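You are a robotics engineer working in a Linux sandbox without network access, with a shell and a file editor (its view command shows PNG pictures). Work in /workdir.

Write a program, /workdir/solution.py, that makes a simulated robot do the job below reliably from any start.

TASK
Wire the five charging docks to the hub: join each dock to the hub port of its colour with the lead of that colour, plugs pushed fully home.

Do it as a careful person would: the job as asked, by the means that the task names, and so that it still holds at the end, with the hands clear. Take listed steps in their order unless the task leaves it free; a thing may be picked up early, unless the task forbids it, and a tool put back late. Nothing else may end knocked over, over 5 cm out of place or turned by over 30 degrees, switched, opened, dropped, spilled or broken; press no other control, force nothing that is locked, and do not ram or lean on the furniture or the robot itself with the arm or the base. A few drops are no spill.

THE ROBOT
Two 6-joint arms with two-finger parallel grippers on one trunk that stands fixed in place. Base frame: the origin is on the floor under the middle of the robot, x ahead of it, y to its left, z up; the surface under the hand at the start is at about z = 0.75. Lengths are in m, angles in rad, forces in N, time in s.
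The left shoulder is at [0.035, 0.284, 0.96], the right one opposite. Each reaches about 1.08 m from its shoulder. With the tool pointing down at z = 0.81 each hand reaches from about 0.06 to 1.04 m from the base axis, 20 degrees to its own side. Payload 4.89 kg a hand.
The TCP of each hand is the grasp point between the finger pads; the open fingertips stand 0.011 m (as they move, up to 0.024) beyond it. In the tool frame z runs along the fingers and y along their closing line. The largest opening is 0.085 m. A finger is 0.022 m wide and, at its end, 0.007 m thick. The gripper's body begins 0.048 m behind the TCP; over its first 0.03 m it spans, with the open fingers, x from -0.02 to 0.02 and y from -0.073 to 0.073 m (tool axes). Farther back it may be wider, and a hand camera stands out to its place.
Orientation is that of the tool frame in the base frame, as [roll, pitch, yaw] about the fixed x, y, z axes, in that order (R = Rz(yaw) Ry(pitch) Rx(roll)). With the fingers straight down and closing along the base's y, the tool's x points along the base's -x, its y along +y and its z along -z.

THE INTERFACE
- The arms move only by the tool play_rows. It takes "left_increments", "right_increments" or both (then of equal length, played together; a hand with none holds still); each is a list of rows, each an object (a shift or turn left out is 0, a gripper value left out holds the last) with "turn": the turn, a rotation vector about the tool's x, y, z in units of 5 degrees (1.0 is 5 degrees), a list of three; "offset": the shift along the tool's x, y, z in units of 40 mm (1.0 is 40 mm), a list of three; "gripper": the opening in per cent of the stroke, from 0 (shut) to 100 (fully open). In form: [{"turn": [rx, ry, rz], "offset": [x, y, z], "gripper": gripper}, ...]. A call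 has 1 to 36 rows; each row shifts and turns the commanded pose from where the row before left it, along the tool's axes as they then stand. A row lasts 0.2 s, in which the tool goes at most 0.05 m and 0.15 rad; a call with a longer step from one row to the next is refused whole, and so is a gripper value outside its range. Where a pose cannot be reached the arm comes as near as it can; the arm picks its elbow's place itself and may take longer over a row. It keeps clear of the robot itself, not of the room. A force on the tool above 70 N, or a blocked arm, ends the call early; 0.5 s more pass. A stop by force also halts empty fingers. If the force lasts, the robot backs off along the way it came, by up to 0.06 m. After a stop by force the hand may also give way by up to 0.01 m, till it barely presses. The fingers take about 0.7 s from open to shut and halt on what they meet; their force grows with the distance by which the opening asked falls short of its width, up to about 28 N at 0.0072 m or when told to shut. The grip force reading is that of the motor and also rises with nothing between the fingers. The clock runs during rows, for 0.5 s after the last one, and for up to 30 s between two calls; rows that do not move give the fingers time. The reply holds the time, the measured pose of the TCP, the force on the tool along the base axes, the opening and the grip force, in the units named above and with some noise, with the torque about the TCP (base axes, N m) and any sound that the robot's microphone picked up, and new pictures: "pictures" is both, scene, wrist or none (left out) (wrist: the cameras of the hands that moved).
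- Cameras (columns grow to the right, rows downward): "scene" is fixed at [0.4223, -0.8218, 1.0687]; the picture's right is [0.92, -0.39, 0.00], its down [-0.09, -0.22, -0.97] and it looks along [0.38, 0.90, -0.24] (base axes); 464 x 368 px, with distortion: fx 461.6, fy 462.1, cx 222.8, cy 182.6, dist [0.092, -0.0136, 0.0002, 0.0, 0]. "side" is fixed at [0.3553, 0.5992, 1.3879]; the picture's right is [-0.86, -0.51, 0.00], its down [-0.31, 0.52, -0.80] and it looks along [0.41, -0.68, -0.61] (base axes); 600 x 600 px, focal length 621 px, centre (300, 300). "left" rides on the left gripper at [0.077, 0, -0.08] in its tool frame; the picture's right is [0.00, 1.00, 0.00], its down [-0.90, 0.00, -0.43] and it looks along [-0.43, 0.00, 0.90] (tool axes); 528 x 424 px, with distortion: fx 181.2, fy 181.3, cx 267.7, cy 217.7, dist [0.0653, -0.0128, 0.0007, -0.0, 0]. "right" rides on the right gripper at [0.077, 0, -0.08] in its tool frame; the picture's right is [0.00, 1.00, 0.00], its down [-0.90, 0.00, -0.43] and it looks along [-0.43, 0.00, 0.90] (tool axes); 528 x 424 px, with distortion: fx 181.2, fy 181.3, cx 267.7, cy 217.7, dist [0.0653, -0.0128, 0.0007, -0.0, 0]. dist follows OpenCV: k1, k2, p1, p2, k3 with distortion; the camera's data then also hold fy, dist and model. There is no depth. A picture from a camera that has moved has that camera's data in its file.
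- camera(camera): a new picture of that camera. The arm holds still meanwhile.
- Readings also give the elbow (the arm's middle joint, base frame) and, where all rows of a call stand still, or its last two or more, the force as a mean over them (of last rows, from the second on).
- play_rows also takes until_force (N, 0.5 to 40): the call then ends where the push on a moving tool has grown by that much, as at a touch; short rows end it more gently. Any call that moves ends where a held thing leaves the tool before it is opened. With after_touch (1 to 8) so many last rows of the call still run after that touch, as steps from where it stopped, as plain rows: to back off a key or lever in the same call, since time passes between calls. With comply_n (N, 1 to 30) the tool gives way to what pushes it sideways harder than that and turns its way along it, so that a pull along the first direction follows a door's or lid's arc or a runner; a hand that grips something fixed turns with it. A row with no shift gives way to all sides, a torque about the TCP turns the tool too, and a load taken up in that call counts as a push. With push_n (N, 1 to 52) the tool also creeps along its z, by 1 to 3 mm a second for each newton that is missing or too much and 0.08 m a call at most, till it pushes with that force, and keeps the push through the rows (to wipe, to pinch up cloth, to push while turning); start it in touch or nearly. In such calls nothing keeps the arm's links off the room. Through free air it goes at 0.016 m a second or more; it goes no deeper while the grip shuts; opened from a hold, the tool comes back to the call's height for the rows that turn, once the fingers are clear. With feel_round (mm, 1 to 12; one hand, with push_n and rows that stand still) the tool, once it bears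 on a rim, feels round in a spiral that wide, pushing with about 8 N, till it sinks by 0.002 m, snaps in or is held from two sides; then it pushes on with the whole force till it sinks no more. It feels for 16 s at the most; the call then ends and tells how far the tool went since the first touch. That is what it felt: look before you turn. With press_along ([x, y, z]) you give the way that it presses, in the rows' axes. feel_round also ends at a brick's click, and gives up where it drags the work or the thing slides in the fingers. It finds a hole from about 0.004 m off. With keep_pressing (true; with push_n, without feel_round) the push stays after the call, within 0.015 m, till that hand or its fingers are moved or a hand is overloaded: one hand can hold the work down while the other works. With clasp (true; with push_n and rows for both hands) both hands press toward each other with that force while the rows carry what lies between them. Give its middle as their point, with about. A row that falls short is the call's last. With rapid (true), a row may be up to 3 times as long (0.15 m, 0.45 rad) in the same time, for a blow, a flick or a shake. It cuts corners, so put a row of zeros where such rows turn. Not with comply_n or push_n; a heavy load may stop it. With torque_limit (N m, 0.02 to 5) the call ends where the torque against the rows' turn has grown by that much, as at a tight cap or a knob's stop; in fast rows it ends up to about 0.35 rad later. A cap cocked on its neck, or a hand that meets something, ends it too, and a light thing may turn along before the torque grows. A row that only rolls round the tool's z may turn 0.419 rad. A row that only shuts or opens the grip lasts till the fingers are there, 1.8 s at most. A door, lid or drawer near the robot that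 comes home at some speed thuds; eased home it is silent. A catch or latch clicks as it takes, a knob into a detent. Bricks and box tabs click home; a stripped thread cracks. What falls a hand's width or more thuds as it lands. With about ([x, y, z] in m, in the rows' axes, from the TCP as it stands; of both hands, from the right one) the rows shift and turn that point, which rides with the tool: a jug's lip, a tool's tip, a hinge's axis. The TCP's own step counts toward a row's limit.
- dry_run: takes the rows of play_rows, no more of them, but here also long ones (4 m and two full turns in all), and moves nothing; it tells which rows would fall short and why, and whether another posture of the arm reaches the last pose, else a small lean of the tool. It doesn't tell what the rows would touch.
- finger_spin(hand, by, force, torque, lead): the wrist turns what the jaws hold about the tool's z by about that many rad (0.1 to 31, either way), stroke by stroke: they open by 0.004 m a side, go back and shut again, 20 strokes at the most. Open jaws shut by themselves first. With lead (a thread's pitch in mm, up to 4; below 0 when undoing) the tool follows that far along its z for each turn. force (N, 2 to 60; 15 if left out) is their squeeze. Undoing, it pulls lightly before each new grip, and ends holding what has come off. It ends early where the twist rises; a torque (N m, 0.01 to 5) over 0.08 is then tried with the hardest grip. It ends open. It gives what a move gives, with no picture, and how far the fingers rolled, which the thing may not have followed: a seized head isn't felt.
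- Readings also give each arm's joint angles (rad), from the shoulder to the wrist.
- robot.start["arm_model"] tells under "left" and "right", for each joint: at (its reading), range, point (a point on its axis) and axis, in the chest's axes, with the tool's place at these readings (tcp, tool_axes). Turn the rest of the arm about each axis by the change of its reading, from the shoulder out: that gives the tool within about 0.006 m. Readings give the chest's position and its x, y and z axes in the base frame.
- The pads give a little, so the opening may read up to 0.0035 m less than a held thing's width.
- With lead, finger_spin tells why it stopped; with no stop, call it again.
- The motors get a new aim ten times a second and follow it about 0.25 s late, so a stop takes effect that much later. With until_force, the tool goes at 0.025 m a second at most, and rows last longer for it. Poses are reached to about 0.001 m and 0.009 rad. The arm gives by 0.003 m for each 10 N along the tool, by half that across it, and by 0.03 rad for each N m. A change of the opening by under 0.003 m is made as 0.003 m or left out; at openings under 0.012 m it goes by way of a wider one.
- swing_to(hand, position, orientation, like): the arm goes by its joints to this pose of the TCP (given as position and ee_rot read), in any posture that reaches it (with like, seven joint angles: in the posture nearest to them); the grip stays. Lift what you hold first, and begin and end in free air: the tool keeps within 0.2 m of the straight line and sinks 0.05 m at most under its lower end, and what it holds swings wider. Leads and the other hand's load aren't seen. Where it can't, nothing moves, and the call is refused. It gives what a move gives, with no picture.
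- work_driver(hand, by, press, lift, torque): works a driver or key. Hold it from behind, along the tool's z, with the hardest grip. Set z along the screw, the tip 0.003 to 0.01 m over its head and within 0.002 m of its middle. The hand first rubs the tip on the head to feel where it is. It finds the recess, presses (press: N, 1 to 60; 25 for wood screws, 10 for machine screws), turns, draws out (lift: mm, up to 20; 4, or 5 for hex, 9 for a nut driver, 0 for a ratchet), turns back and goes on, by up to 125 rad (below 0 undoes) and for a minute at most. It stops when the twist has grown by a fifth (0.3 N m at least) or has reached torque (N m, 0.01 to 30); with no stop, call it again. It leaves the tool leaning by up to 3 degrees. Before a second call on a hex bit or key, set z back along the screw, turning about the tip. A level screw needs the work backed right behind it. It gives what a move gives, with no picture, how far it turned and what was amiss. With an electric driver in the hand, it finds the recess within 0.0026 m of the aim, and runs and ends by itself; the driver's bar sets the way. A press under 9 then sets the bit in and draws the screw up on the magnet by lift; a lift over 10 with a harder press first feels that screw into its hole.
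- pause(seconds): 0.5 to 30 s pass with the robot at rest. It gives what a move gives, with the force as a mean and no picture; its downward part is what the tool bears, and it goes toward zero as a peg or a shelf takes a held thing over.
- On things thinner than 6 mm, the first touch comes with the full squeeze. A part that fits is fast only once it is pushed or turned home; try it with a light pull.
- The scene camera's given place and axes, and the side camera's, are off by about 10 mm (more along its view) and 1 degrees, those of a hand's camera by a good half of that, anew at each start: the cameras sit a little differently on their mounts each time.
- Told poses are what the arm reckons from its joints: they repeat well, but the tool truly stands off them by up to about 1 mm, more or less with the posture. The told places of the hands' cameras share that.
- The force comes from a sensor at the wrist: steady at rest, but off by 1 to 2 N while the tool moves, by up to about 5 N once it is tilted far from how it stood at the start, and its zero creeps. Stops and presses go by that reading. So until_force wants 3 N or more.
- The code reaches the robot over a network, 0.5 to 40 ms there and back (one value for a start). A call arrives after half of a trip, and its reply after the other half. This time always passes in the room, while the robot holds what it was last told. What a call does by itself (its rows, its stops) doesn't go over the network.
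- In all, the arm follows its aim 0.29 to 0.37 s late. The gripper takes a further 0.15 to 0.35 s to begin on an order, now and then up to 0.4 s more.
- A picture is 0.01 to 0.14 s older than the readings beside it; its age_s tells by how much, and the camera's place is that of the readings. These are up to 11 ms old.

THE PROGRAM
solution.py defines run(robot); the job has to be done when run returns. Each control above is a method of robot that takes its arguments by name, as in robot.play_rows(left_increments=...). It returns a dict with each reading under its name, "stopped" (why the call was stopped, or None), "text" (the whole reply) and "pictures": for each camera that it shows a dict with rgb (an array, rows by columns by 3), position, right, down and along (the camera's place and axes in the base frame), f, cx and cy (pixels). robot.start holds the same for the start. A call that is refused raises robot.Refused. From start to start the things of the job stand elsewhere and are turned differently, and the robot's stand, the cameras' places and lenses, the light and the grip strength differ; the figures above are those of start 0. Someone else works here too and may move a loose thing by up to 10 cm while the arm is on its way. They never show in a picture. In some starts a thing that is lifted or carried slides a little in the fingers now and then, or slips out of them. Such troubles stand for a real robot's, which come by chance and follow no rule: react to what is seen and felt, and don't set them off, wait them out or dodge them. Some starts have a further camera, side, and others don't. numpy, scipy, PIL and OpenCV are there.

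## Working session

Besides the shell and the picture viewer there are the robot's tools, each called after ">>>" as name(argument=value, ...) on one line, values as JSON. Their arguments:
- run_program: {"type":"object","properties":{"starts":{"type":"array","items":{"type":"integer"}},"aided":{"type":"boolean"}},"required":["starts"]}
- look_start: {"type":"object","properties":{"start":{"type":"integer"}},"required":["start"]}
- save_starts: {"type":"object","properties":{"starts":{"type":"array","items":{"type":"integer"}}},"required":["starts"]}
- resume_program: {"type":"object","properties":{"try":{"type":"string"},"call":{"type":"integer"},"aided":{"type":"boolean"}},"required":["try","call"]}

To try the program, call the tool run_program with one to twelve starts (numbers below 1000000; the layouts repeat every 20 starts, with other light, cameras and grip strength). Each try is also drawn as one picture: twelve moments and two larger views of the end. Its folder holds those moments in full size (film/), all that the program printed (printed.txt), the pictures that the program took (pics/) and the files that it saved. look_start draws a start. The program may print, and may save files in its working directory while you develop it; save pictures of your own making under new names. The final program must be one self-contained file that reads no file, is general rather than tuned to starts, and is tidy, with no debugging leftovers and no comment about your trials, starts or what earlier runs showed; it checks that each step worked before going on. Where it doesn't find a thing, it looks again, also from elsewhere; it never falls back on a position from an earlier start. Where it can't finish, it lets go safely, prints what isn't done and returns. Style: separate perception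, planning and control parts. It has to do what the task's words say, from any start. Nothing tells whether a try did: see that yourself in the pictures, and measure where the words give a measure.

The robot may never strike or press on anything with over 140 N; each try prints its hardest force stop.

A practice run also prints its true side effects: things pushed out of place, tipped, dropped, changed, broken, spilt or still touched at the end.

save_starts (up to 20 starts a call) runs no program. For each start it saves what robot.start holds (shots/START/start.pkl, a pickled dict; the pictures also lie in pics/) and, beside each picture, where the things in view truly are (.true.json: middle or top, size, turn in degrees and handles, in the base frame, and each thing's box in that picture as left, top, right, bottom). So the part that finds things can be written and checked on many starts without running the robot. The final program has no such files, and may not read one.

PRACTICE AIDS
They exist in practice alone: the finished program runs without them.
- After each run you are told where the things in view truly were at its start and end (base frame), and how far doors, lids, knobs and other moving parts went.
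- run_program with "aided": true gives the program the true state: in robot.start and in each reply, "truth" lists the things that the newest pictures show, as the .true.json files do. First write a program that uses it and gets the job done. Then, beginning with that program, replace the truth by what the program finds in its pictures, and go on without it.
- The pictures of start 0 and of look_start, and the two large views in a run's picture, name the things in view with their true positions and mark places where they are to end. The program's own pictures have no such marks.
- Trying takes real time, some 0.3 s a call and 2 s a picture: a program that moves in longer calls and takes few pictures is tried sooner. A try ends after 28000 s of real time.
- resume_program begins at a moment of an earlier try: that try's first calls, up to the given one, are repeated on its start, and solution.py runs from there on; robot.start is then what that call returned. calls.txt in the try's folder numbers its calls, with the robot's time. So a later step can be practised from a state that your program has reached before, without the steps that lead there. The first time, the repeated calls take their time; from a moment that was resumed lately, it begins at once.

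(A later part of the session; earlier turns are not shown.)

```bash
cd /workdir && cat src/d_control.py; cat src/z_dev.py
```

```text
# ======================================================================================
# Control
# ======================================================================================

class Setback(Exception):
    """A step did not work; the bench has to be looked at again."""


class Arms:
    """Moves the hands to poses and keeps track of what they were last told."""

    MAX_ROWS, MAX_TURN = 36, 0.14

    def __init__(self, robot):
        self.robot, self.reply = robot, robot.start
        self.aim = {hand: self.pose(hand) for hand in HANDS}
        self.mount = {hand: np.zeros(6) for hand in HANDS}

    def pose(self, hand):
        return Pose(self.reply[hand + "_position"], turn(*self.reply[hand + "_ee_rot"][::-1]))

    def force(self, hand):
        return np.array(self.reply[hand + "_ft_force"])

    def opening(self, hand):
        return self.reply[hand + "_gripper_width"]

    def heard(self, *sounds):
        return any(sound in str(self.reply.get("heard", "")) for sound in sounds)

    def view(self, hand):
        pictures = self.reply.get("pictures") or {}
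        if hand not in pictures:
            pictures = self.robot.camera(camera=hand)["pictures"]
        return View(pictures[hand], self.mount[hand])

    def _rows(self, hand, target, count, opening):
        """Rows along the straight way to a target, each taking up what rounding left of the last."""
        rows = []
        for left in range(count, 0, -1):
            rest = self.aim[hand].inverse() @ target
            offset = np.round(rest.p / left / 0.04, 3)
            spin = np.round(np.degrees(Rotation.from_matrix(rest.R).as_rotvec()) / left / 5, 3)
            self.aim[hand] = self.aim[hand] @ Pose(
                offset * 0.04, Rotation.from_rotvec(np.radians(spin * 5)).as_matrix())
            rows.append({"offset": offset.tolist(), "turn": spin.tolist()})
        if opening is not None:
            rows[0]["gripper"] = float(np.clip(100 * opening / STROKE, 0, 100))
        return rows

    def move(self, targets, step=0.04, opening=None, guard=None, look=False):
        """Moves one or both hands in a straight line; False if the robot stopped on the way."""
        count = 1
        for hand, target in targets.items():
            rest = self.aim[hand].inverse() @ target
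            count = max(count, int(np.ceil(np.linalg.norm(rest.p) / step)),
                        int(np.ceil(Rotation.from_matrix(rest.R).magnitude() / self.MAX_TURN)))
        rows = {hand: self._rows(hand, target, count, opening) + [{}] * look for hand, target in targets.items()}
        for first in range(0, count + look, self.MAX_ROWS):
            call = {hand + "_increments": rows[hand][first:first + self.MAX_ROWS] for hand in rows}
            if guard is not None and first < count:
                call["until_force"] = guard
            last = first + self.MAX_ROWS >= count + look
            self.reply = self.robot.play_rows(**call, pictures="wrist" if look and last else "none")
            if self.reply["stopped"]:
                self.aim.update({hand: self.pose(hand) for hand in targets})
                return False
        return True

    def place(self, hand, target, tolerance=0.002, **options):
        """A move through free air that is corrected until the readings show the hand there."""
        for _ in range(3):
            if not self.move({hand: target}, **options):
                return False
            error = np.linalg.norm(self.pose(hand).p - target.p)
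            if error < tolerance:
                break
            self.aim[hand] = Pose(self.pose(hand).p, self.aim[hand].R)
        return error < 0.002

    def grip(self, hand, opening, look=False):
        rows = [{"gripper": float(np.clip(100 * opening / STROKE, 0, 100))}, {}]
        self.reply = self.robot.play_rows(**{hand + "_increments": rows}, pictures="wrist" if look else "none")

    def relax(self, hand):
        """Takes the load off a hand that presses on something."""
        self.move({hand: self.pose(hand)}, step=0.004)


class Wiring:
    """The whole job, step by step."""

    MAX_ROUNDS = 45
    SEARCH = ((0, 0), (0, 0), (0, 1), (0, -1), (1, 0), (-1, 0), (0, 2), (0, -2))

    def __init__(self, robot):
        self.arms = Arms(robot)
        self.reach = {hand: Reach(robot.start, hand) for hand in HANDS}
        self.row = None
        self.ports = {}                     # by hand, as that hand's own camera measured them
        self.table = {}
        self.seated = set()
        self.setbacks = {(colour, kind): 0 for colour in COLOURS for kind in KINDS}

    # ---- looking ---------------------------------------------------------------------

    def park(self, hand):
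        foot = self.reach[hand].shoulder
        self.arms.move({hand: Pose([foot[0] + 0.56, foot[1], ROUGH_TABLE_HEIGHT + 0.18], FINGERS_DOWN)})

    def free_the_way(self, hand):
        self.park(HANDS[1 - HANDS.index(hand)])

    def look_from(self, poses):
        self.arms.move({hand: self.reach[hand].nearest(pose) for hand, pose in poses.items()},
                       opening=STROKE, look=True)
        return [self.arms.view(hand) for hand in poses]

    def find_rough_row(self):
        """Looks ahead from farther and farther out until the row of ports shows."""
        views = []
        for ahead in (0.72, 0.80, 0.62):
            for shift in (-0.1, 0.1):
                views += self.look_from({hand: Pose([ahead, 0.24 * SIDE[hand] + shift, ROUGH_TABLE_HEIGHT + 0.15],
                                                    turn(pitch=-0.5) @ FINGERS_DOWN) for hand in HANDS})
            found = find_row(views)
            if found is not None:
                return found
        raise Setback("the row of ports was not found")

    def find_ports(self):
        """Calibrates both hand cameras on the ports and notes where all ten are."""
        row, points = self.find_rough_row()
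        sightings, measured = {hand: [] for hand in HANDS}, {}
        for extra in (0.0, 0.07, 0.14):
            for hand in HANDS:
                self.free_the_way(hand)
                middle = row.local([row.p[0], 0, 0])[1]
                end = SIDE[hand] * (np.max(SIDE[hand] * row.local(points)[:, 1]) + extra)
                for pose in calibration_poses(row.slid(x=-extra / 7), middle, end):
                    sightings[hand] += find_slots(self.look_from({hand: pose})[0])
                result = calibrate(sightings[hand], row)
                if result is not None and len(result[1]) >= 3:
                    self.arms.mount[hand], measured[hand] = result
            if len(measured) == 2 and len({**measured["left"], **measured["right"]}) == len(self.setbacks):
                break
        else:
            raise Setback("not all ports were found")
        self.row = row_frame(list({**measured["left"], **measured["right"]}.values()))
        for hand, other in (HANDS, HANDS[::-1]):
            self.ports[hand] = {key: Pose(point, self.row.R)
                                for key, point in {**measured[other], **measured[hand]}.items()}
            self.table[hand] = row_frame(list(measured[hand].values())).p[2]

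    def survey(self, variant):
        return Bench([view for poses in survey_poses(self.row, variant) for view in self.look_from(poses)], self.row)

    # ---- picking up ------------------------------------------------------------------

    def locate(self, hand, plug, guess, between_fingers):
        """The plug's pose on the table from the newest picture of this hand."""
        lying = plug.pose.apply([-GRIP_BACK, 0, 0])[2] < self.table[hand] + 0.012
        pose, _, misfit = fit_plug(
            [self.arms.view(hand)], plug.colour, guess, BODY_WIDTH[plug.kind],
            (0.01, 0.01, 0.003, 0.03, 0.06, 0.3, 1e-5), View.in_frame if between_fingers else View.unhidden,
            table=self.table[hand] if lying else None)
        if misfit > GOOD_FIT + 0.04:
            raise Setback("the plug is not where it was seen")
        return pose

    def pick(self, plug, grasp):
        """Grips a plug and returns its pose in the tool's frame."""
        arms, hand, width = self.arms, grasp.hand, BODY_WIDTH[plug.kind]

        def tool(pose, entry=0.0):
            return tool_at(on_table(pose, self.table[hand]).slid(x=entry), grasp.tilt)

        self.free_the_way(hand)
        arms.place(hand, tool(plug.pose).raised(CARRY_HEIGHT), opening=grasp.opening, look=True)
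        pose = self.locate(hand, plug, plug.pose, False)
        if np.linalg.norm(pose.p - plug.pose.p) > 0.006:
            raise Setback("the plug has been moved")
        arms.place(hand, tool(pose, grasp.entry).raised(0.05), tolerance=0.001)
        arms.move({hand: tool(pose, grasp.entry).raised(0.012)}, step=0.005, guard=6)
        arms.move({hand: tool(pose, grasp.entry)}, step=0.0015, guard=4, look=not grasp.entry)
        short = arms.pose(hand).p[2] - tool(pose).p[2]
        if short > 0.005:
            raise Setback("something is in the fingers' way")
        lift = short + 0.0004 if arms.reply["stopped"] else 0.0
        if grasp.entry:
            arms.grip(hand, width + 0.008)
            if not arms.move({hand: tool(pose).raised(lift)}, step=0.004, guard=6, look=True):
                raise Setback("the fingers met something on the way to the plug")
        for _ in range(2):
            pose = self.locate(hand, plug, pose, True)
            off = arms.pose(hand).inverse() @ tool(pose).raised(lift)
            if np.linalg.norm(off.p[:2]) < 0.0015 and abs(off.yaw) < 0.12:
                break
            arms.move({hand: tool(pose).raised(lift)}, step=0.003, guard=6, look=True)
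        arms.grip(hand, 0.0, look=True)
        if abs(arms.opening(hand) - width) > 0.0013:
            raise Setback("the fingers did not close on the plug alone")
        gripped = arms.pose(hand) @ tool_at(Pose([0, 0, 0]), grasp.tilt).inverse()
        return arms.pose(hand).inverse() @ self.locate(hand, plug, gripped, True)

    def carry(self, hand, target, look=False):
        if not self.arms.move({hand: target}, step=0.012, guard=6, look=look):
            raise Setback("the plug slipped out" if self.arms.opening(hand) < 0.01 else "the lead is caught")

    def check_hold(self, hand, plug, held):
        """The plug's pose in the fingers as the newest picture shows it, given the one before."""
        if abs(self.arms.opening(hand) - BODY_WIDTH[plug.kind]) > 0.0013:
            raise Setback("the plug slipped out")
        tool, views = self.arms.pose(hand), [self.arms.view(hand)]
        pose, _, misfit = fit_plug(views, plug.colour, tool @ held, BODY_WIDTH[plug.kind],
                                   (0.003, 0.001, 0.0005, 0.01, 0.05, 0.01, 1e-5), View.in_frame)
        return tool.inverse() @ pose

    # ---- putting down and plugging in ------------------------------------------------

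    def lay_down(self, hand, plug, tilt, spot):
        target = tool_at(on_table(spot, self.table[hand]), tilt)
        self.carry(hand, target.raised(CARRY_HEIGHT - BODY_HEIGHT / 2))
        self.arms.move({hand: target.raised(0.012)}, step=0.005, guard=6)
        self.arms.move({hand: target.raised(0.0005)}, step=0.002, guard=4)
        self.let_go(hand, plug.kind)

    def let_go(self, hand, kind):
        """Opens the fingers a little and lifts them clear."""
        self.arms.grip(hand, BODY_WIDTH[kind] + 0.007)
        tool = self.arms.aim[hand]
        self.arms.move({hand: tool.shifted(-0.02 * tool.R[:, 2])}, step=0.01)
        self.arms.move({hand: self.arms.aim[hand].raised(self.table[hand] + 0.11 - self.arms.aim[hand].p[2])})

    def push(self, hand, port, held, tip, limit):
        """Pushes a held plug toward its port; returns whether it snapped in and how far it stands out."""
        arms, ahead = self.arms, port.R[:, 0]
        idle, start = arms.force(hand), arms.aim[hand]

        def gap():
            return -port.local(arms.pose(hand).apply(held.p))[0]

        travel, snapped = max(gap() - tip, 0.0) + 0.002, False
        while True:
            before = gap()
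            travel += 0.0015
            moved = arms.move({hand: start.shifted(ahead * travel)}, step=0.002)
            force = (idle - arms.force(hand)) @ ahead
            snapped = snapped or arms.heard("snap", "click")
            stalled = before - gap() < 0.0004
            if snapped and stalled and force > 16:
                break
            at_mouth = gap() > tip - 0.0025
            if not moved or gap() < -0.003 or force > (limit if at_mouth else 46):
                break
        return snapped, gap()

    def plug_in(self, hand, plug, tilt, held):
        """Brings a held plug to its port and pushes it home, trying again beside a miss."""
        arms, port, tip = self.arms, self.ports[hand][plug.key], TIP_LENGTH[plug.kind]
        nominal = tool_at(Pose([0, 0, 0]), tilt)
        stage = tool_at(port.slid(x=-STAGE_BACK, z=CARRY_HEIGHT - SLOT_HEIGHT), tilt)
        self.carry(hand, stage, look=True)
        held = self.check_hold(hand, plug, held)
        for attempt, offset in enumerate(self.SEARCH):
            pitch = (nominal @ held).pitch
            axes = port.R @ turn(pitch=-pitch if abs(pitch) > 0.04 else 0.0) @ nominal.R
            point = port.apply([-0.005, *(0.0017 * np.array(offset))])
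            ready = Pose(point - axes @ held.apply([tip, 0, 0]), axes)
            if attempt == 0:
                self.carry(hand, ready.raised(CARRY_HEIGHT - SLOT_HEIGHT))
            if not arms.place(hand, ready, tolerance=0.0006, step=0.005, guard=6):
                raise Setback("the way to the port is not free")
            snapped, gap = self.push(hand, port, held, tip, 20 + 2 * attempt)
            if snapped or gap < tip - 0.003:
                arms.relax(hand)
                self.let_go(hand, plug.kind)
                return
            arms.move({hand: ready}, step=0.004)
            camera = arms.pose(hand).local(arms.view(hand).pose.p)
            sight = held.apply([tip, 0, 0]) - camera
            error = np.clip(tip - 0.0007 - gap, -0.004, 0.004)
            held = held.shifted(-sight * error / (arms.pose(hand).R @ sight @ port.R[:, 0]))
        raise Setback("the plug does not go into its port")

    def seat_gap(self, hand, key):
        """Looks at a port from close by: how far its plug stands out, or None if it has none."""
        port = self.ports[hand][key]
        views = [self.look_from({hand: tool_in_row(port, -0.035, 0.0, 0.062, tilt=0.3)})[0]]
        return fit_seated_plug(views, key, port)

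    def do(self, job):
        plug, grasp, arms = job.plug, job.grasp, self.arms
        hand = grasp.hand
        held = self.pick(plug, grasp)
        if grasp.back_out:
            self.carry(hand, arms.aim[hand].raised(0.002).shifted(-0.025 * level(plug.pose).R[:, 0]))
        rise = self.table[hand] + CARRY_HEIGHT - arms.aim[hand].apply(held.p)[2]
        self.carry(hand, arms.aim[hand].raised(rise))
        if job.spot is not None:
            self.lay_down(hand, plug, grasp.tilt, job.spot)
            return
        self.plug_in(hand, plug, grasp.tilt, held)
        if self.seat_gap(hand, plug.key) is None:
            raise Setback("the plug did not stay in its port")
        self.seated.add(plug.key)

    def recover(self, hand, kind):
        """Lowers whatever the hand holds to the table, lets go and lifts the hand clear."""
        arms = self.arms
        arms.relax(hand)
        if arms.reply[hand + "_grip_force"] > 5 and arms.opening(hand) > 0.003:
            tool = arms.aim[hand]
            tool = tool.shifted(self.row.R[:, 0] * min(0.0, -0.07 - self.row.local(tool.p)[0]))
            arms.move({hand: tool}, step=0.005, guard=6)
            tool = arms.aim[hand]
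            arms.move({hand: tool.raised(self.table[hand] + FINGER_REACH + 0.003 - tool.p[2])}, step=0.003, guard=4)
        self.let_go(hand, kind)

    # ---- the whole job ---------------------------------------------------------------

    def work(self):
        self.find_ports()
        blind = 0
        for _ in range(self.MAX_ROUNDS):
            if len(self.seated) == len(self.setbacks):
                return
            bench = self.survey(blind)
            plugs = []
            for colour in COLOURS:
                kinds = [kind for kind in KINDS if (colour, kind) not in self.seated]
                if kinds:
                    plugs += [plug for plug in bench.find_plugs(colour, kinds) if plug.kind in kinds]
            job = Planner(bench, plugs, self.ports["right"], self.reach).choose(self.setbacks)
            if job is None:
                blind += 1
                if blind > 3:
                    return
                continue
            blind = 0
            try:
                self.do(job)
            except Setback as setback:
                print(f"{job.plug.kind} {job.plug.colour} plug: {setback}")
                self.setbacks[job.plug.key] += 1
                self.recover(job.grasp.hand, job.plug.kind)


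def run(robot):
    wiring = Wiring(robot)
    try:
        wiring.work()
    except Setback as setback:
        print(setback)
    for hand in HANDS:
        wiring.park(hand)
    missing = [f"{kind} {colour}" for colour, kind in wiring.setbacks if (colour, kind) not in wiring.seated]
    print("Not done, plugs not home: " + ", ".join(missing) if missing else "Done: all ten plugs are home.")


# ---- development wrapper (not part of the final program) ----
import pickle, time, functools, traceback, builtins
np.set_printoptions(precision=1, suppress=True, linewidth=200)
_LOG = open("log.txt", "w"); _T = {}; _N = [0]; _clock = [0.0]
def dbg(*a):
    builtins.print("[%d %.0f]" % (_N[0], _clock[0]), *a, file=_LOG, flush=True)
def print(*a):
    dbg("PRINT", *a); builtins.print(*a)
def _pp(p): return "(%.1f %.1f %.1f | y%.1f p%.1f r%.1f)" % (*(p.p * 1e3), *np.degrees([p.yaw, p.pitch, p.roll]))
def _tr(key):
    t = _T.get("%s %s plug" % (key[1], key[0]))
    if not t: return "T?"
    y = np.radians(t["yaw"] + 90); c = np.array(t["centre"]) + np.array([np.cos(y), np.sin(y), 0]) * (0.013 if key[1] == "wide" else 0.014)
    return "T(%.0f %.0f %.0f | y%.0f t%.0f h%.0f)" % (*(c * 1e3), t["yaw"] + 90, t["tilt"], 1e3 * np.diff(t["foot_top_z"])[0])
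class _Spy:
    def __init__(s, robot):
        s.r = robot; s.start = robot.start; s.Refused = robot.Refused; s.f = open("calls.pkl", "wb"); s._save("start", {}, robot.start)
    def _save(s, name, kw, rep):
        for t in rep.get("truth", []) or []: _T[t["name"]] = t
        d = dict(rep); d["pictures"] = {k: {**v, "rgb": cv2.imencode(".png", v["rgb"], [16, 1])[1]} for k, v in (rep.get("pictures") or {}).items()}
        pickle.dump((name, kw, d), s.f); s.f.flush()
    def __getattr__(s, name):
        def call(**kw):
            rep = getattr(s.r, name)(**kw); _N[0] += 1; _clock[0] = rep.get("clock", _clock[0]); s._save(name, kw, rep)
            if rep.get("stopped"): dbg("STOP", rep["stopped"][:110], [rep.get(h + "_ft_force") for h in HANDS])
            if rep.get("heard"): dbg("HEARD", rep["heard"])
            return rep
        return call
def _wrap(cls, name, after=None, before=None):
    f = getattr(cls, name) if cls else globals()[name]
    @functools.wraps(f)
    def g(*a, **k):
        if before: before(*a, **k)
        r = f(*a, **k)
        if after: after(r, *a, **k)
        return r
    setattr(cls, name, g) if cls else globals().__setitem__(name, g)
_fit = [0]
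_wrap(None, "fit_plug", lambda r, *a, **k: _fit.__setitem__(0, r[2]))
_wrap(None, "calibrate", lambda r, S, row: dbg("calib", len(S), None if r is None else (r[0] * 1e3, len(r[1]), np.mean(list(r[1].values()), 0)[[0, 2]] * 1e3)))
_wrap(Bench, "find_plugs", lambda r, b, c, kinds: [dbg("   see", p.kind, p.colour, _pp(p.pose), "w%.1f f%.2f" % (p.width * 1e3, p.misfit), _tr(p.key)) for p in r] + [dbg("MISSING", c, kinds, len(r), [_tr((c, k)) for k in kinds]) for _ in range(len(r) < len(kinds))])
_wrap(Wiring, "do", before=lambda s, j: dbg("JOB", j.plug.kind, j.plug.colour, _pp(j.plug.pose), j.grasp.hand, "tilt%.0f entry%.0f open%.0f back%d cost%.1f" % (np.degrees(j.grasp.tilt), j.grasp.entry * 1e3, j.grasp.opening * 1e3, j.grasp.back_out, j.grasp.cost), "->", _pp(j.spot) if j.spot is not None else "port"))
_wrap(Wiring, "locate", lambda r, s, h, p, *a: dbg("  locate", _pp(r), "f%.2f" % _fit[0], _tr(p.key), "w%.1f" % (1e3 * s.arms.opening(h))))
_wrap(Wiring, "check_hold", lambda r, s, h, p, held, *a: dbg("  hold", _pp(s.arms.pose(h) @ r), "was", _pp(s.arms.pose(h) @ held), "f%.2f" % _fit[0], _tr(p.key)))
_F = []
_wrap(Arms, "move", lambda r, s, t, **k: _F.append((s.pose(list(t)[0]).p[0] * 1e3, s.force(list(t)[0]), s.heard("snap"))))
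_wrap(Wiring, "push", lambda r, s, h, *a: dbg("  push", r[0], "gap%.1f" % (r[1] * 1e3), " ".join("%.1f:%.0f%s" % (x, -f[0], "*" * n) for x, f, n in _F), "lat", _F[-1][1][1:]), lambda *a: _F.clear())
_wrap(None, "fit_seated_plug", lambda r, v, key, port: dbg("  seat", key, None if r is None else round(r * 1e3, 1), "f%.2f" % _fit[0], _tr(key)))
_run = run
def run(robot):
    t = time.time()
    try: _run(_Spy(robot))
    except Exception: dbg(traceback.format_exc()); raise
    dbg("real", round(time.time() - t), "cpu", round(time.process_time()))
```

```bash
cd /workdir && ls runs/006_start0 && grep -v "   see" runs/006_start0/log.txt | cut -c1-230 | head -150
```

```text
calls.pkl
calls.txt
film
film.png
log.txt
pics
printed.txt
solution.py
[16 36] calib 46 (array([-1.8,  2.8,  8.7,  4.1, -2.2, -9. ]), 8, array([899.5, 787.8]))
[30 66] calib 57 (array([-6.2, -5.4,  3. , -6.4, -5.1,  4.4]), 9, array([899.6, 786.9]))
[33 73] JOB wide green (750.0 -261.3 753.9 | y38.7 p-1.2 r1.0) right tilt0 entry0 open26 back0 cost0.0 -> port
[35 81]   locate (750.1 -261.0 752.8 | y39.0 p0.8 r0.8) f0.07 T(751 -260 754 | y39 t90 h8) w25.2
[38 87]   locate (750.1 -260.7 752.7 | y39.0 p1.8 r0.3) f0.07 T(751 -260 754 | y39 t90 h8) w25.2
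[39 88]   locate (750.1 -260.0 752.5 | y39.7 p-0.0 r-0.2) f0.13 T(750 -260 754 | y39 t90 h9) w16.4
[41 98]   hold (825.0 -164.4 811.0 | y0.7 p0.2 r-0.4) was (823.6 -164.4 812.0 | y0.5 p0.4 r-0.3) f0.11 T(824 -164 814 | y0 t90 h9)
[53 112] HEARD snap
[55 114]   push True gap-1.6 877.0:2 877.1:6 878.5:8 879.9:9 880.2:11 881.2:14 883.0:12 884.9:11* 885.5:16 885.5:20 lat [ 1.1 -0.3]
[60 121]   seat ('green', 'wide') -1.5 f0.07 T(900 -165 789 | y0 t87 h10)
[63 128] JOB small green (802.8 -325.9 753.4 | y-17.0 p0.1 r-3.9) right tilt0 entry0 open22 back0 cost0.0 -> port
[65 136]   locate (803.3 -325.6 753.0 | y-16.5 p2.8 r-3.9) f0.07 T(803 -325 754 | y-17 t90 h8) w21.6
[68 142] STOP stopped in row 10 (right hand): the force on the tool changed by as much as was asked; the commanded pose now  [[0.7, 0.3, 0.1], [-0.5, 0.0, 1.3]]
[68 142]   locate (803.0 -325.5 752.7 | y-16.5 p2.0 r-1.0) f0.08 T(803 -325 754 | y-17 t90 h8) w21.6
[69 144]   locate (803.1 -325.6 752.5 | y-15.9 p0.3 r-0.0) f0.18 T(803 -325 754 | y-17 t90 h9) w12.8
[71 150]   hold (825.5 -264.6 811.5 | y0.8 p-0.3 r0.2) was (824.0 -264.7 812.4 | y0.4 p0.3 r0.2) f0.15 T(824 -265 814 | y0 t90 h9)
[80 162] HEARD snap
[82 164]   push True gap-2.2 878.3:4 879.0:2 879.5:9 880.7:11 881.4:13 883.2:13 885.1:11* 885.2:16 885.2:22 lat [-0.4  2.7]
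[87 170]   seat ('green', 'small') -1.5 f0.08 T(900 -265 789 | y0 t88 h9)
[90 177] JOB small red (797.2 121.9 753.1 | y1.0 p-0.0 r0.6) left tilt0 entry0 open22 back0 cost0.0 -> port
[93 187]   locate (796.8 122.4 754.4 | y1.3 p-1.5 r0.8) f0.10 T(797 122 754 | y1 t90 h8) w21.6
[96 193]   locate (797.0 122.2 753.9 | y1.1 p1.5 r1.7) f0.10 T(797 122 754 | y1 t90 h8) w21.6
[97 195]   locate (797.4 122.7 753.9 | y1.1 p-0.3 r-0.9) f0.13 T(797 123 754 | y1 t90 h9) w12.8
[99 205]   hold (825.8 275.3 812.3 | y0.2 p0.3 r-1.1) was (825.5 275.1 812.7 | y0.2 p-0.3 r-1.0) f0.13 T(825 276 813 | y0 t90 h8)
[108 217] HEARD snap
[111 220]   push True gap-0.8 879.5:5 880.0:7 880.6:9 882.2:10 883.7:11* 884.3:12 885.2:15 885.2:18 lat [1.4 1.5]
[116 226]   seat ('red', 'small') -0.7 f0.10 T(900 275 788 | y0 t89 h9)
[119 233] JOB wide red (799.4 48.8 753.1 | y-32.5 p-0.7 r-4.1) right tilt5 entry0 open26 back0 cost0.2 -> port
[121 241]   locate (799.7 48.3 753.2 | y-32.8 p0.6 r-4.2) f0.06 T(800 49 754 | y-32 t90 h8) w25.2
[124 247]   locate (799.8 48.1 753.3 | y-32.9 p-0.5 r-2.6) f0.07 T(800 49 754 | y-32 t90 h8) w25.2
[125 249]   locate (800.1 48.4 753.0 | y-32.9 p-0.8 r-0.0) f0.10 T(800 49 754 | y-33 t90 h9) w16.7
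[127 257]   hold (825.5 -46.6 812.3 | y-0.4 p-1.3 r0.1) was (825.6 -46.3 812.3 | y-0.0 p-0.8 r0.2) f0.11 T(825 -46 814 | y-1 t90 h9)
[138 271] HEARD snap
[139 272]   push True gap-0.8 875.8:5 876.7:8 877.1:12 878.3:13 879.2:15 879.3:18 881.9:14 883.7:16* 883.8:19 lat [-2.4  3.8]
[144 278]   seat ('red', 'wide') -0.7 f0.09 T(900 -45 788 | y0 t89 h9)
[147 285] JOB small orange (843.1 -74.6 753.0 | y0.3 p0.0 r-3.0) right tilt0 entry0 open22 back0 cost0.0 -> port
[149 292]   locate (842.7 -74.5 753.0 | y0.1 p2.5 r-4.0) f0.06 T(843 -74 754 | y0 t90 h9) w21.6
[152 298]   locate (842.8 -74.4 752.9 | y0.2 p1.8 r-2.3) f0.07 T(843 -74 754 | y0 t90 h9) w21.6
[153 300]   locate (843.3 -73.5 752.7 | y1.5 p-0.0 r0.0) f0.13 T(843 -74 754 | y0 t90 h9) w12.8
[155 315]   hold (821.5 -354.4 812.5 | y1.6 p-0.8 r-0.3) was (824.0 -354.7 813.2 | y1.0 p-0.0 r0.0) f0.16 T(824 -355 809 | y0 t102 h18)
[163 327]   push False gap5.0 879.7:10 880.6:11 880.8:17 880.9:19 881.5:22 lat [1.2 5.6]
[171 334]   push False gap4.6 880.8:12 881.0:17 881.1:20 882.0:22 883.2:23 lat [2.  4.2]
[178 341]   push False gap6.2 882.5:10 882.9:16 883.0:20 883.3:24 lat [1.2 4.7]
[185 348]   push False gap7.3 880.7:19 880.8:22 881.1:25 882.3:27 lat [-0.5  4.5]
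[200 362]   push False gap0.2 882.9:6 883.9:9 884.1:16 884.2:19 884.4:23 884.8:26 886.0:30 887.1:31 887.8:31 888.5:37 888.5:42 888.5:47 lat [-1.2  4.8]
[205 368]   seat ('orange', 'small') None f0.09 T(896 -355 782 | y-1 t106 h19)
[205 368] PRINT small orange plug: the plug did not stay in its port
[212 382] JOB wide blue (733.7 227.3 753.8 | y-13.3 p-0.5 r-0.1) right tilt15 entry0 open26 back0 cost0.5 -> port
[214 391]   locate (734.3 227.1 752.8 | y-13.0 p2.3 r-0.5) f0.06 T(734 228 754 | y-13 t90 h8) w25.9
[219 398]   locate (734.5 226.8 752.8 | y-13.3 p0.5 r-0.2) f0.07 T(734 228 754 | y-13 t90 h8) w25.9
[220 400]   locate (734.9 226.6 752.6 | y-12.8 p0.0 r-0.0) f0.08 T(734 227 754 | y-13 t90 h9) w16.4
[222 418]   hold (825.0 -86.4 812.7 | y0.0 p-1.5 r0.0) was (824.0 -86.5 813.0 | y0.2 p-0.0 r0.1) f0.11 T(823 -86 814 | y0 t90 h9)
[233 431] HEARD snap
[235 433]   push True gap-2.5 870.2:3 871.0:6 872.4:9 873.3:9 874.2:12 874.3:15 876.3:14 878.6:11* 879.1:15 879.3:18 lat [0.6 2.6]
[240 439]   seat ('blue', 'wide') -1.0 f0.08 T(900 -85 788 | y0 t89 h9)
[243 448] MISSING yellow ['wide', 'small'] 1 ['T(852 -198 754 | y-16 t90 h8)', 'T(866 -128 754 | y-10 t89 h9)']
[243 448] JOB small blue (744.9 285.6 755.6 | y85.3 p-3.2 r-2.3) left tilt0 entry0 open22 back0 cost0.0 -> port
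[245 458]   locate (744.7 287.9 756.8 | y85.2 p-6.7 r-3.2) f0.19 T(745 286 754 | y85 t90 h8) w22.0
[248 464]   locate (744.5 286.5 758.3 | y85.0 p-10.4 r-3.4) f0.16 T(745 286 754 | y85 t90 h8) w22.0
[249 466]   locate (745.1 287.1 757.5 | y85.3 p-9.0 r-0.5) f0.16 T(745 286 754 | y85 t90 h9) w13.1
[251 477]   hold (823.1 93.4 813.8 | y0.4 p0.6 r-0.2) was (823.6 93.1 817.3 | y0.0 p-9.4 r-0.2) f0.13 T(823 93 814 | y0 t90 h9)
[261 490] HEARD snap
[262 491]   push True gap-0.3 879.5:5 879.8:10 879.9:15 880.0:19 881.5:17 883.9:15 885.5:16* 885.6:21 lat [3.9 3.8]
[267 497]   seat ('blue', 'small') -0.2 f0.09 T(900 95 788 | y0 t91 h9)
[270 504] MISSING yellow ['wide', 'small'] 1 ['T(852 -198 754 | y-16 t90 h8)', 'T(866 -128 754 | y-10 t89 h9)']
[270 504] JOB wide yellow (852.3 -198.7 753.4 | y-16.6 p-1.0 r-3.4) right tilt10 entry0 open26 back0 cost0.3 -> port
[272 512]   locate (852.9 -198.5 753.1 | y-15.6 p1.0 r-3.1) f0.06 T(852 -198 754 | y-16 t90 h8) w25.2
[276 518]   locate (852.6 -198.4 752.9 | y-16.0 p0.3 r-1.6) f0.06 T(852 -198 754 | y-16 t90 h8) w25.2
[277 520]   locate (853.0 -198.6 752.9 | y-16.0 p-0.0 r-1.2) f0.06 T(852 -198 754 | y-16 t90 h8) w25.2
[278 521]   locate (853.3 -198.5 753.0 | y-15.9 p-0.7 r-0.1) f0.11 T(852 -198 754 | y-16 t90 h9) w16.4
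[280 533]   hold (825.7 -6.1 813.1 | y-0.0 p-0.3 r0.2) was (825.7 -5.8 813.6 | y-0.3 p-0.5 r0.1) f0.08 T(825 -5 815 | y-1 t90 h9)
[291 546] HEARD snap
[292 547]   push True gap-0.5 874.4:5 875.2:7 875.8:9 876.8:12 878.1:15 878.2:19 878.2:21 882.2:15* 882.3:19 lat [-3.4  3.4]
[297 554]   seat ('yellow', 'wide') -0.5 f0.06 T(900 -5 788 | y0 t89 h9)
[300 561] MISSING orange ['wide', 'small'] 1 ['T(836 -4 754 | y54 t90 h8)', 'T(896 -354 783 | y-2 t105 h19)']
[300 561] JOB small yellow (867.9 -127.7 753.3 | y-35.4 p1.3 r0.9) left tilt15 entry0 open22 back0 cost0.5 -> port
[303 572]   locate (867.9 -127.0 753.8 | y-35.1 p1.4 r1.5) f0.12 T(867 -127 755 | y-36 t89 h9) w22.0
[306 578]   locate (867.8 -127.5 753.7 | y-35.4 p1.1 r0.9) f0.10 T(867 -127 755 | y-36 t89 h9) w22.0
[307 579]   locate (868.4 -126.6 754.0 | y-34.8 p-0.9 r0.1) f0.14 T(868 -126 755 | y-35 t89 h9) w12.8
[309 595]   hold (826.1 184.6 812.6 | y0.3 p-0.2 r-0.1) was (826.1 184.9 812.5 | y0.0 p-0.9 r-0.1) f0.19 T(826 185 813 | y0 t89 h10)
[320 609] HEARD snap
[321 610]   push True gap-0.6 873.6:6 874.1:8 874.8:11 875.2:14 875.5:19 877.5:18 879.7:15* 879.8:19 lat [1.8 2.7]
[326 616]   seat ('yellow', 'small') -0.7 f0.13 T(900 185 788 | y1 t89 h9)
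[329 622] MISSING orange ['wide', 'small'] 1 ['T(847 21 758 | y58 t74 h20)', 'T(896 -355 783 | y-3 t105 h19)']
[329 622] JOB wide orange (846.3 19.4 754.4 | y59.7 p13.4 r-4.6) right tilt5 entry24 open22 back0 cost1.8 -> port
[331 630]   locate (846.9 19.4 752.6 | y58.0 p16.7 r-4.0) f0.07 T(847 21 758 | y58 t74 h20) w21.2
[338 641] STOP stopped in row 7 (right hand): the force on the tool changed by as much as was asked; the commanded pose now l [[0.0, 0.5, -0.5], [-1.4, 2.0, 1.7]]
[338 641] PRINT wide orange plug: the fingers met something on the way to the plug
[345 652] JOB wide orange (846.6 19.0 753.6 | y58.7 p14.8 r-5.2) right tilt5 entry18 open22 back0 cost1.6 -> port
[347 660]   locate (846.8 19.1 752.6 | y58.1 p16.6 r-3.7) f0.08 T(847 21 758 | y59 t75 h20) w21.2
[354 671] STOP stopped in row 6 (right hand): the force on the tool changed by as much as was asked; the commanded pose now l [[0.3, 0.5, 0.4], [-1.1, 2.3, 1.2]]
[354 671] PRINT wide orange plug: the fingers met something on the way to the plug
[361 683] JOB small orange (898.4 -360.5 781.0 | y-2.8 p-16.4 r5.5) right tilt5 entry0 open22 back0 cost0.2 -> port
[363 691] PRINT small orange plug: the plug is not where it was seen
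[370 704] MISSING orange ['wide', 'small'] 1 ['T(847 20 758 | y59 t75 h19)', 'T(896 -355 783 | y-3 t105 h19)']
[370 704] JOB wide orange (846.4 18.8 753.5 | y58.6 p14.9 r-4.1) right tilt5 entry24 open22 back0 cost1.8 -> port
[372 712]   locate (846.3 19.0 752.5 | y58.3 p17.0 r-3.0) f0.08 T(847 20 758 | y59 t75 h19) w21.2
[377 721] STOP stopped in row 7 (right hand): the force on the tool changed by as much as was asked; the commanded pose now l [[0.1, 0.7, -0.1], [-1.0, 2.7, 2.1]]
[377 721] PRINT wide orange plug: the fingers met something on the way to the plug
[384 734] MISSING orange ['wide', 'small'] 1 ['T(847 20 758 | y58 t75 h19)', 'T(896 -355 783 | y-3 t105 h19)']
[384 734] JOB wide orange (846.3 18.7 753.5 | y58.4 p15.0 r-5.2) right tilt5 entry24 open22 back0 cost1.8 -> port
[386 742]   locate (846.5 19.0 752.7 | y57.9 p15.9 r-3.8) f0.08 T(847 20 758 | y58 t75 h19) w21.2
[392 752] STOP stopped in row 7 (right hand): the force on the tool changed by as much as was asked; the commanded pose now l [[0.0, 0.0, 0.1], [-1.0, 2.7, 2.0]]
[392 752] PRINT wide orange plug: the fingers met something on the way to the plug
[399 763] JOB small orange (898.9 -362.7 778.6 | y-5.3 p-14.4 r2.6) right tilt10 entry0 open22 back0 cost0.3 -> port
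[401 771] PRINT small orange plug: the plug is not where it was seen
[408 783] JOB small orange (899.1 -363.3 778.2 | y-6.1 p-13.9 r-0.6) right tilt10 entry0 open22 back0 cost0.3 -> port
[410 791] PRINT small orange plug: the plug is not where it was seen
[417 803] JOB small orange (897.6 -359.4 781.7 | y-2.1 p-16.8 r5.2) right tilt5 entry0 open22 back0 cost0.2 -> port
[419 810] PRINT small orange plug: the plug is not where it was seen
[426 821] MISSING orange ['wide', 'small'] 1 ['T(847 20 757 | y58 t75 h19)', 'T(896 -355 783 | y-3 t105 h19)']
[426 821] JOB wide orange (846.2 18.8 753.4 | y58.6 p14.8 r-6.2) right tilt5 entry24 open22 back0 cost1.8 -> port
[428 830]   locate (846.2 18.5 752.7 | y58.2 p17.3 r-4.7) f0.08 T(847 20 757 | y58 t75 h19) w21.2
[433 839] STOP stopped in row 6 (right hand): the force on the tool changed by as much as was asked; the commanded pose now l [[-0.4, 0.5, -0.3], [1.6, 3.2, 1.9]]
[433 839] PRINT wide orange plug: the fingers met something on the way to the plug
[440 850] JOB small orange (896.5 -362.5 780.0 | y-8.7 p-14.3 r80.6) right tilt5 entry0 open22 back0 cost0.2 -> port
[442 858] PRINT small orange plug: the plug is not where it was seen
[449 869] MISSING orange ['wide', 'small'] 1 ['T(847 20 757 | y58 t75 h19)', 'T(896 -355 783 | y-3 t105 h19)']
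[449 869] JOB wide orange (846.1 18.9 754.0 | y58.6 p14.2 r-3.6) right tilt5 entry24 open22 back0 cost1.8 -> port
[451 878]   locate (846.6 19.2 752.6 | y58.0 p15.3 r-2.8) f0.08 T(847 20 757 | y58 t75 h19) w22.0
[457 889] STOP stopped in row 8 (right hand): the force on the tool changed by as much as was asked; the commanded pose now l [[-0.1, 0.9, 0.0], [0.2, 2.8, 1.1]]
[457 889] PRINT wide orange plug: the fingers met something on the way to the plug
[464 902] JOB small orange (898.1 -360.7 781.1 | y-2.6 p-16.8 r3.9) right tilt5 entry0 open22 back0 cost0.2 -> port
[466 910] PRINT small orange plug: the plug is not where it was seen
[473 921] JOB wide orange (846.3 18.7 753.6 | y58.1 p15.1 r-3.7) right tilt5 entry24 open22 back0 cost1.8 -> port
[475 931]   locate (846.4 18.9 752.6 | y58.1 p16.3 r-3.1) f0.07 T(847 20 757 | y58 t75 h19) w22.0
[482 941] STOP stopped in row 7 (right hand): the force on the tool changed by as much as was asked; the commanded pose now l [[0.0, 0.8, -0.4], [-1.8, 2.7, 1.3]]
[482 941] PRINT wide orange plug: the fingers met something on the way to the plug
[489 954] JOB small orange (899.2 -363.3 778.1 | y-5.4 p-13.8 r0.1) right tilt10 entry0 open22 back0 cost0.3 -> port
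[491 962] PRINT small orange plug: the plug is not where it was seen
[498 975] JOB small orange (899.3 -363.2 778.1 | y-5.6 p-13.9 r1.5) right tilt10 entry0 open22 back0 cost0.3 -> port
[500 983] PRINT small orange plug: the plug is not where it was seen
[507 995] JOB wide orange (846.1 18.8 753.7 | y58.3 p14.3 r-3.6) right tilt5 entry24 open22 back0 cost1.8 -> port
[509 1003]   locate (846.3 18.5 752.5 | y58.2 p16.1 r-2.8) f0.07 T(847 20 757 | y58 t76 h19) w21.6
[514 1011] STOP stopped in row 6 (right hand): the force on the tool changed by as much as was asked; the commanded pose now l [[0.0, 0.6, -0.2], [1.1, 2.1, 2.4]]
[514 1011] PRINT wide orange plug: the fingers met something on the way to the plug
[521 1022] MISSING orange ['wide', 'small'] 1 ['T(847 20 757 | y58 t76 h19)', 'T(896 -355 783 | y-3 t105 h19)']
[521 1022] JOB wide orange (846.2 18.7 753.5 | y58.1 p14.4 r-3.0) right tilt5 entry24 open22 back0 cost1.8 -> port
[523 1031]   locate (846.2 19.0 752.5 | y58.3 p16.2 r-2.5) f0.07 T(847 20 757 | y58 t76 h19) w21.6
[528 1041] STOP stopped in row 8 (right hand): the force on the tool changed by as much as was asked; the commanded pose now l [[0.1, 0.4, -0.3], [-3.7, 1.7, 1.9]]
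[528 1041] PRINT wide orange plug: the fingers met something on the way to the plug
[535 1054] MISSING orange ['wide', 'small'] 1 ['T(847 20 757 | y58 t76 h19)', 'T(896 -355 783 | y-3 t105 h19)']
[535 1054] JOB wide orange (846.2 18.8 753.5 | y58.5 p14.1 r-4.2) right tilt5 entry30 open22 back0 cost1.9 -> port
[537 1063]   locate (846.3 18.8 752.6 | y58.2 p15.2 r-3.5) f0.07 T(847 20 757 | y58 t76 h19) w22.0
[542 1072] STOP stopped in row 8 (right hand): the force on the tool changed by as much as was asked; the commanded pose now l [[0.2, 0.6, -0.2], [-3.4, 1.5, 2.5]]
[542 1072] PRINT wide orange plug: the fingers met something on the way to the plug
[549 1083] MISSING orange ['wide', 'small'] 1 ['T(847 20 757 | y59 t76 h19)', 'T(896 -355 783 | y-3 t105 h19)']
[549 1083] JOB wide orange (846.1 18.7 753.6 | y58.9 p12.9 r-4.3) right tilt5 entry30 open22 back0 cost1.9 -> port
[551 1092]   locate (846.0 18.8 752.6 | y58.4 p16.0 r-3.5) f0.08 T(847 20 757 | y59 t76 h19) w21.2
[557 1102] STOP stopped in row 9 (right hand): the force on the tool changed by as much as was asked; the commanded pose now l [[0.5, 0.7, -0.4], [-2.4, 1.3, 1.3]]
```

```bash
cd /workdir && grep -v "   see" runs/006_start0/log.txt | cut -c1-200 | tail -n +151 | grep -v MISSING | tail -42
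```

```text
[634 1269]   locate (830.8 18.6 752.5 | y66.9 p12.9 r-0.8) f0.14 T(831 20 757 | y68 t78 h17) w23.9
[635 1270]   locate (830.8 18.9 752.5 | y66.8 p11.3 r-0.9) f0.08 T(831 20 757 | y68 t78 h17) w23.9
[636 1272]   locate (828.5 19.7 752.7 | y69.4 p8.0 r1.1) f0.21 T(830 20 757 | y67 t79 h17) w16.4
[637 1274] STOP stopped in row 3 (right hand): the force on the tool changed by as much as was asked; the commanded pose now l [[0.0, 0.6, 0.0], [-0.9, 1.2, 1.8]]
[637 1274] PRINT wide orange plug: the lead is caught
[640 1277] STOP stopped in row 2 (right hand): the force on the tool changed by as much as was asked; the commanded pose now l [[0.3, 0.7, 0.0], [-0.6, 0.3, 2.0]]
[644 1282] STOP stopped in row 5 (right hand): the force on the tool passed its limit at 92 N (the readings are from after the [[1.0, -0.8, -0.2], [-0.6, -0.9, 0.7]]
[644 1282] HEARD pop, thud
[646 1287] JOB wide orange (837.0 -43.7 757.5 | y8.6 p8.2 r-36.0) right tilt0 entry0 open22 back1 cost7.9 -> port
[649 1294]   locate (837.6 -42.9 755.8 | y7.9 p12.8 r-37.4) f0.14 T(837 -41 760 | y15 t82 h23) w21.2
[652 1299] STOP stopped in row 6 (right hand): the force on the tool changed by as much as was asked; the commanded pose now l [[0.6, 0.2, 0.0], [0.7, -0.3, 2.3]]
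[652 1299] PRINT wide orange plug: something is in the fingers' way
[659 1312] JOB wide orange (839.1 -44.4 756.6 | y7.5 p4.5 r-29.0) right tilt0 entry0 open22 back1 cost5.6 -> port
[661 1319]   locate (839.3 -44.7 755.6 | y6.9 p5.3 r-29.2) f0.08 T(839 -43 759 | y10 t86 h19) w21.2
[665 1326] STOP stopped in row 7 (right hand): the force on the tool changed by as much as was asked; the commanded pose now l [[0.8, 0.1, -0.1], [0.9, -0.4, 3.2]]
[665 1326] PRINT wide orange plug: something is in the fingers' way
[672 1337] JOB wide orange (839.1 -44.8 755.5 | y6.7 p3.8 r-19.4) right tilt0 entry0 open22 back1 cost5.9 -> port
[674 1344]   locate (840.1 -44.5 754.8 | y5.4 p4.0 r-20.0) f0.12 T(839 -43 758 | y7 t86 h17) w21.2
[678 1350] STOP stopped in row 9 (right hand): the force on the tool changed by as much as was asked; the commanded pose now l [[0.5, 0.6, 0.1], [1.8, -0.9, 3.7]]
[678 1350]   locate (838.4 -46.3 754.3 | y6.4 p0.2 r-16.0) f0.17 T(839 -46 754 | y6 t90 h9) w21.6
[679 1351]   locate (838.5 -46.2 753.9 | y6.2 p-0.0 r-11.6) f0.15 T(839 -46 754 | y6 t90 h9) w21.6
[680 1353]   locate (838.8 -46.0 753.4 | y8.3 p-1.4 r-0.3) f0.15 T(839 -46 754 | y7 t90 h9) w16.4
[681 1355] STOP stopped in row 3 (right hand): the force on the tool changed by as much as was asked; the commanded pose now l [[0.4, 0.3, 0.0], [1.8, 0.1, 2.8]]
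[681 1355] PRINT wide orange plug: the lead is caught
[684 1358] STOP stopped in row 2 (right hand): the force on the tool changed by as much as was asked; the commanded pose now l [[0.4, 0.5, 0.3], [2.0, 0.3, 2.7]]
[690 1369] JOB wide orange (822.5 -45.5 755.6 | y8.1 p0.4 r-19.3) right tilt0 entry12 open22 back0 cost2.4 -> port
[692 1376]   locate (822.7 -45.6 754.8 | y8.1 p1.2 r-19.6) f0.08 T(823 -44 757 | y8 t90 h14) w22.0
[697 1385]   locate (824.0 -45.2 755.3 | y10.1 p-0.9 r-20.1) f0.11 T(823 -45 757 | y10 t88 h14) w24.8
[698 1386]   locate (823.6 -45.4 755.2 | y9.9 p-0.8 r-20.5) f0.13 T(823 -45 757 | y10 t88 h14) w24.8
[699 1389] PRINT wide orange plug: the fingers did not close on the plug alone
[708 1402] JOB small orange (898.2 -360.3 780.8 | y-4.3 p-15.9 r5.1) right tilt5 entry0 open22 back0 cost0.2 -> port
[710 1408] PRINT small orange plug: the plug is not where it was seen
[717 1422] JOB wide orange (822.3 -44.3 756.3 | y9.4 p0.6 r-26.2) right tilt0 entry6 open22 back0 cost2.5 -> port
[719 1428]   locate (822.6 -44.2 755.4 | y9.3 p3.3 r-26.3) f0.06 T(822 -43 758 | y10 t90 h15) w21.2
[725 1437]   locate (822.3 -44.9 756.3 | y10.7 p-2.1 r-27.8) f0.21 T(823 -45 755 | y9 t89 h11) w23.9
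[726 1439]   locate (823.0 -43.1 754.2 | y10.9 p-2.3 r-4.0) f0.22 T(823 -43 756 | y10 t89 h11) w17.6
[728 1446]   hold (826.2 -125.0 814.4 | y0.4 p-1.3 r-4.3) was (825.9 -124.7 814.5 | y1.2 p-2.4 r-4.2) f0.15 T(826 -125 816 | y0 t90 h10)
[740 1460] HEARD snap
[741 1461]   push True gap-1.1 876.6:5 877.9:7 878.3:9 878.5:14 878.5:19 878.8:24 882.7:13 884.8:13* 884.9:17 lat [1.3 4.2]
[746 1468]   seat ('orange', 'wide') -0.5 f0.12 T(900 -125 788 | y0 t90 h10)
[760 1509] PRINT Not done, plugs not home: small orange
[760 1509] real 1795 cpu 177
```

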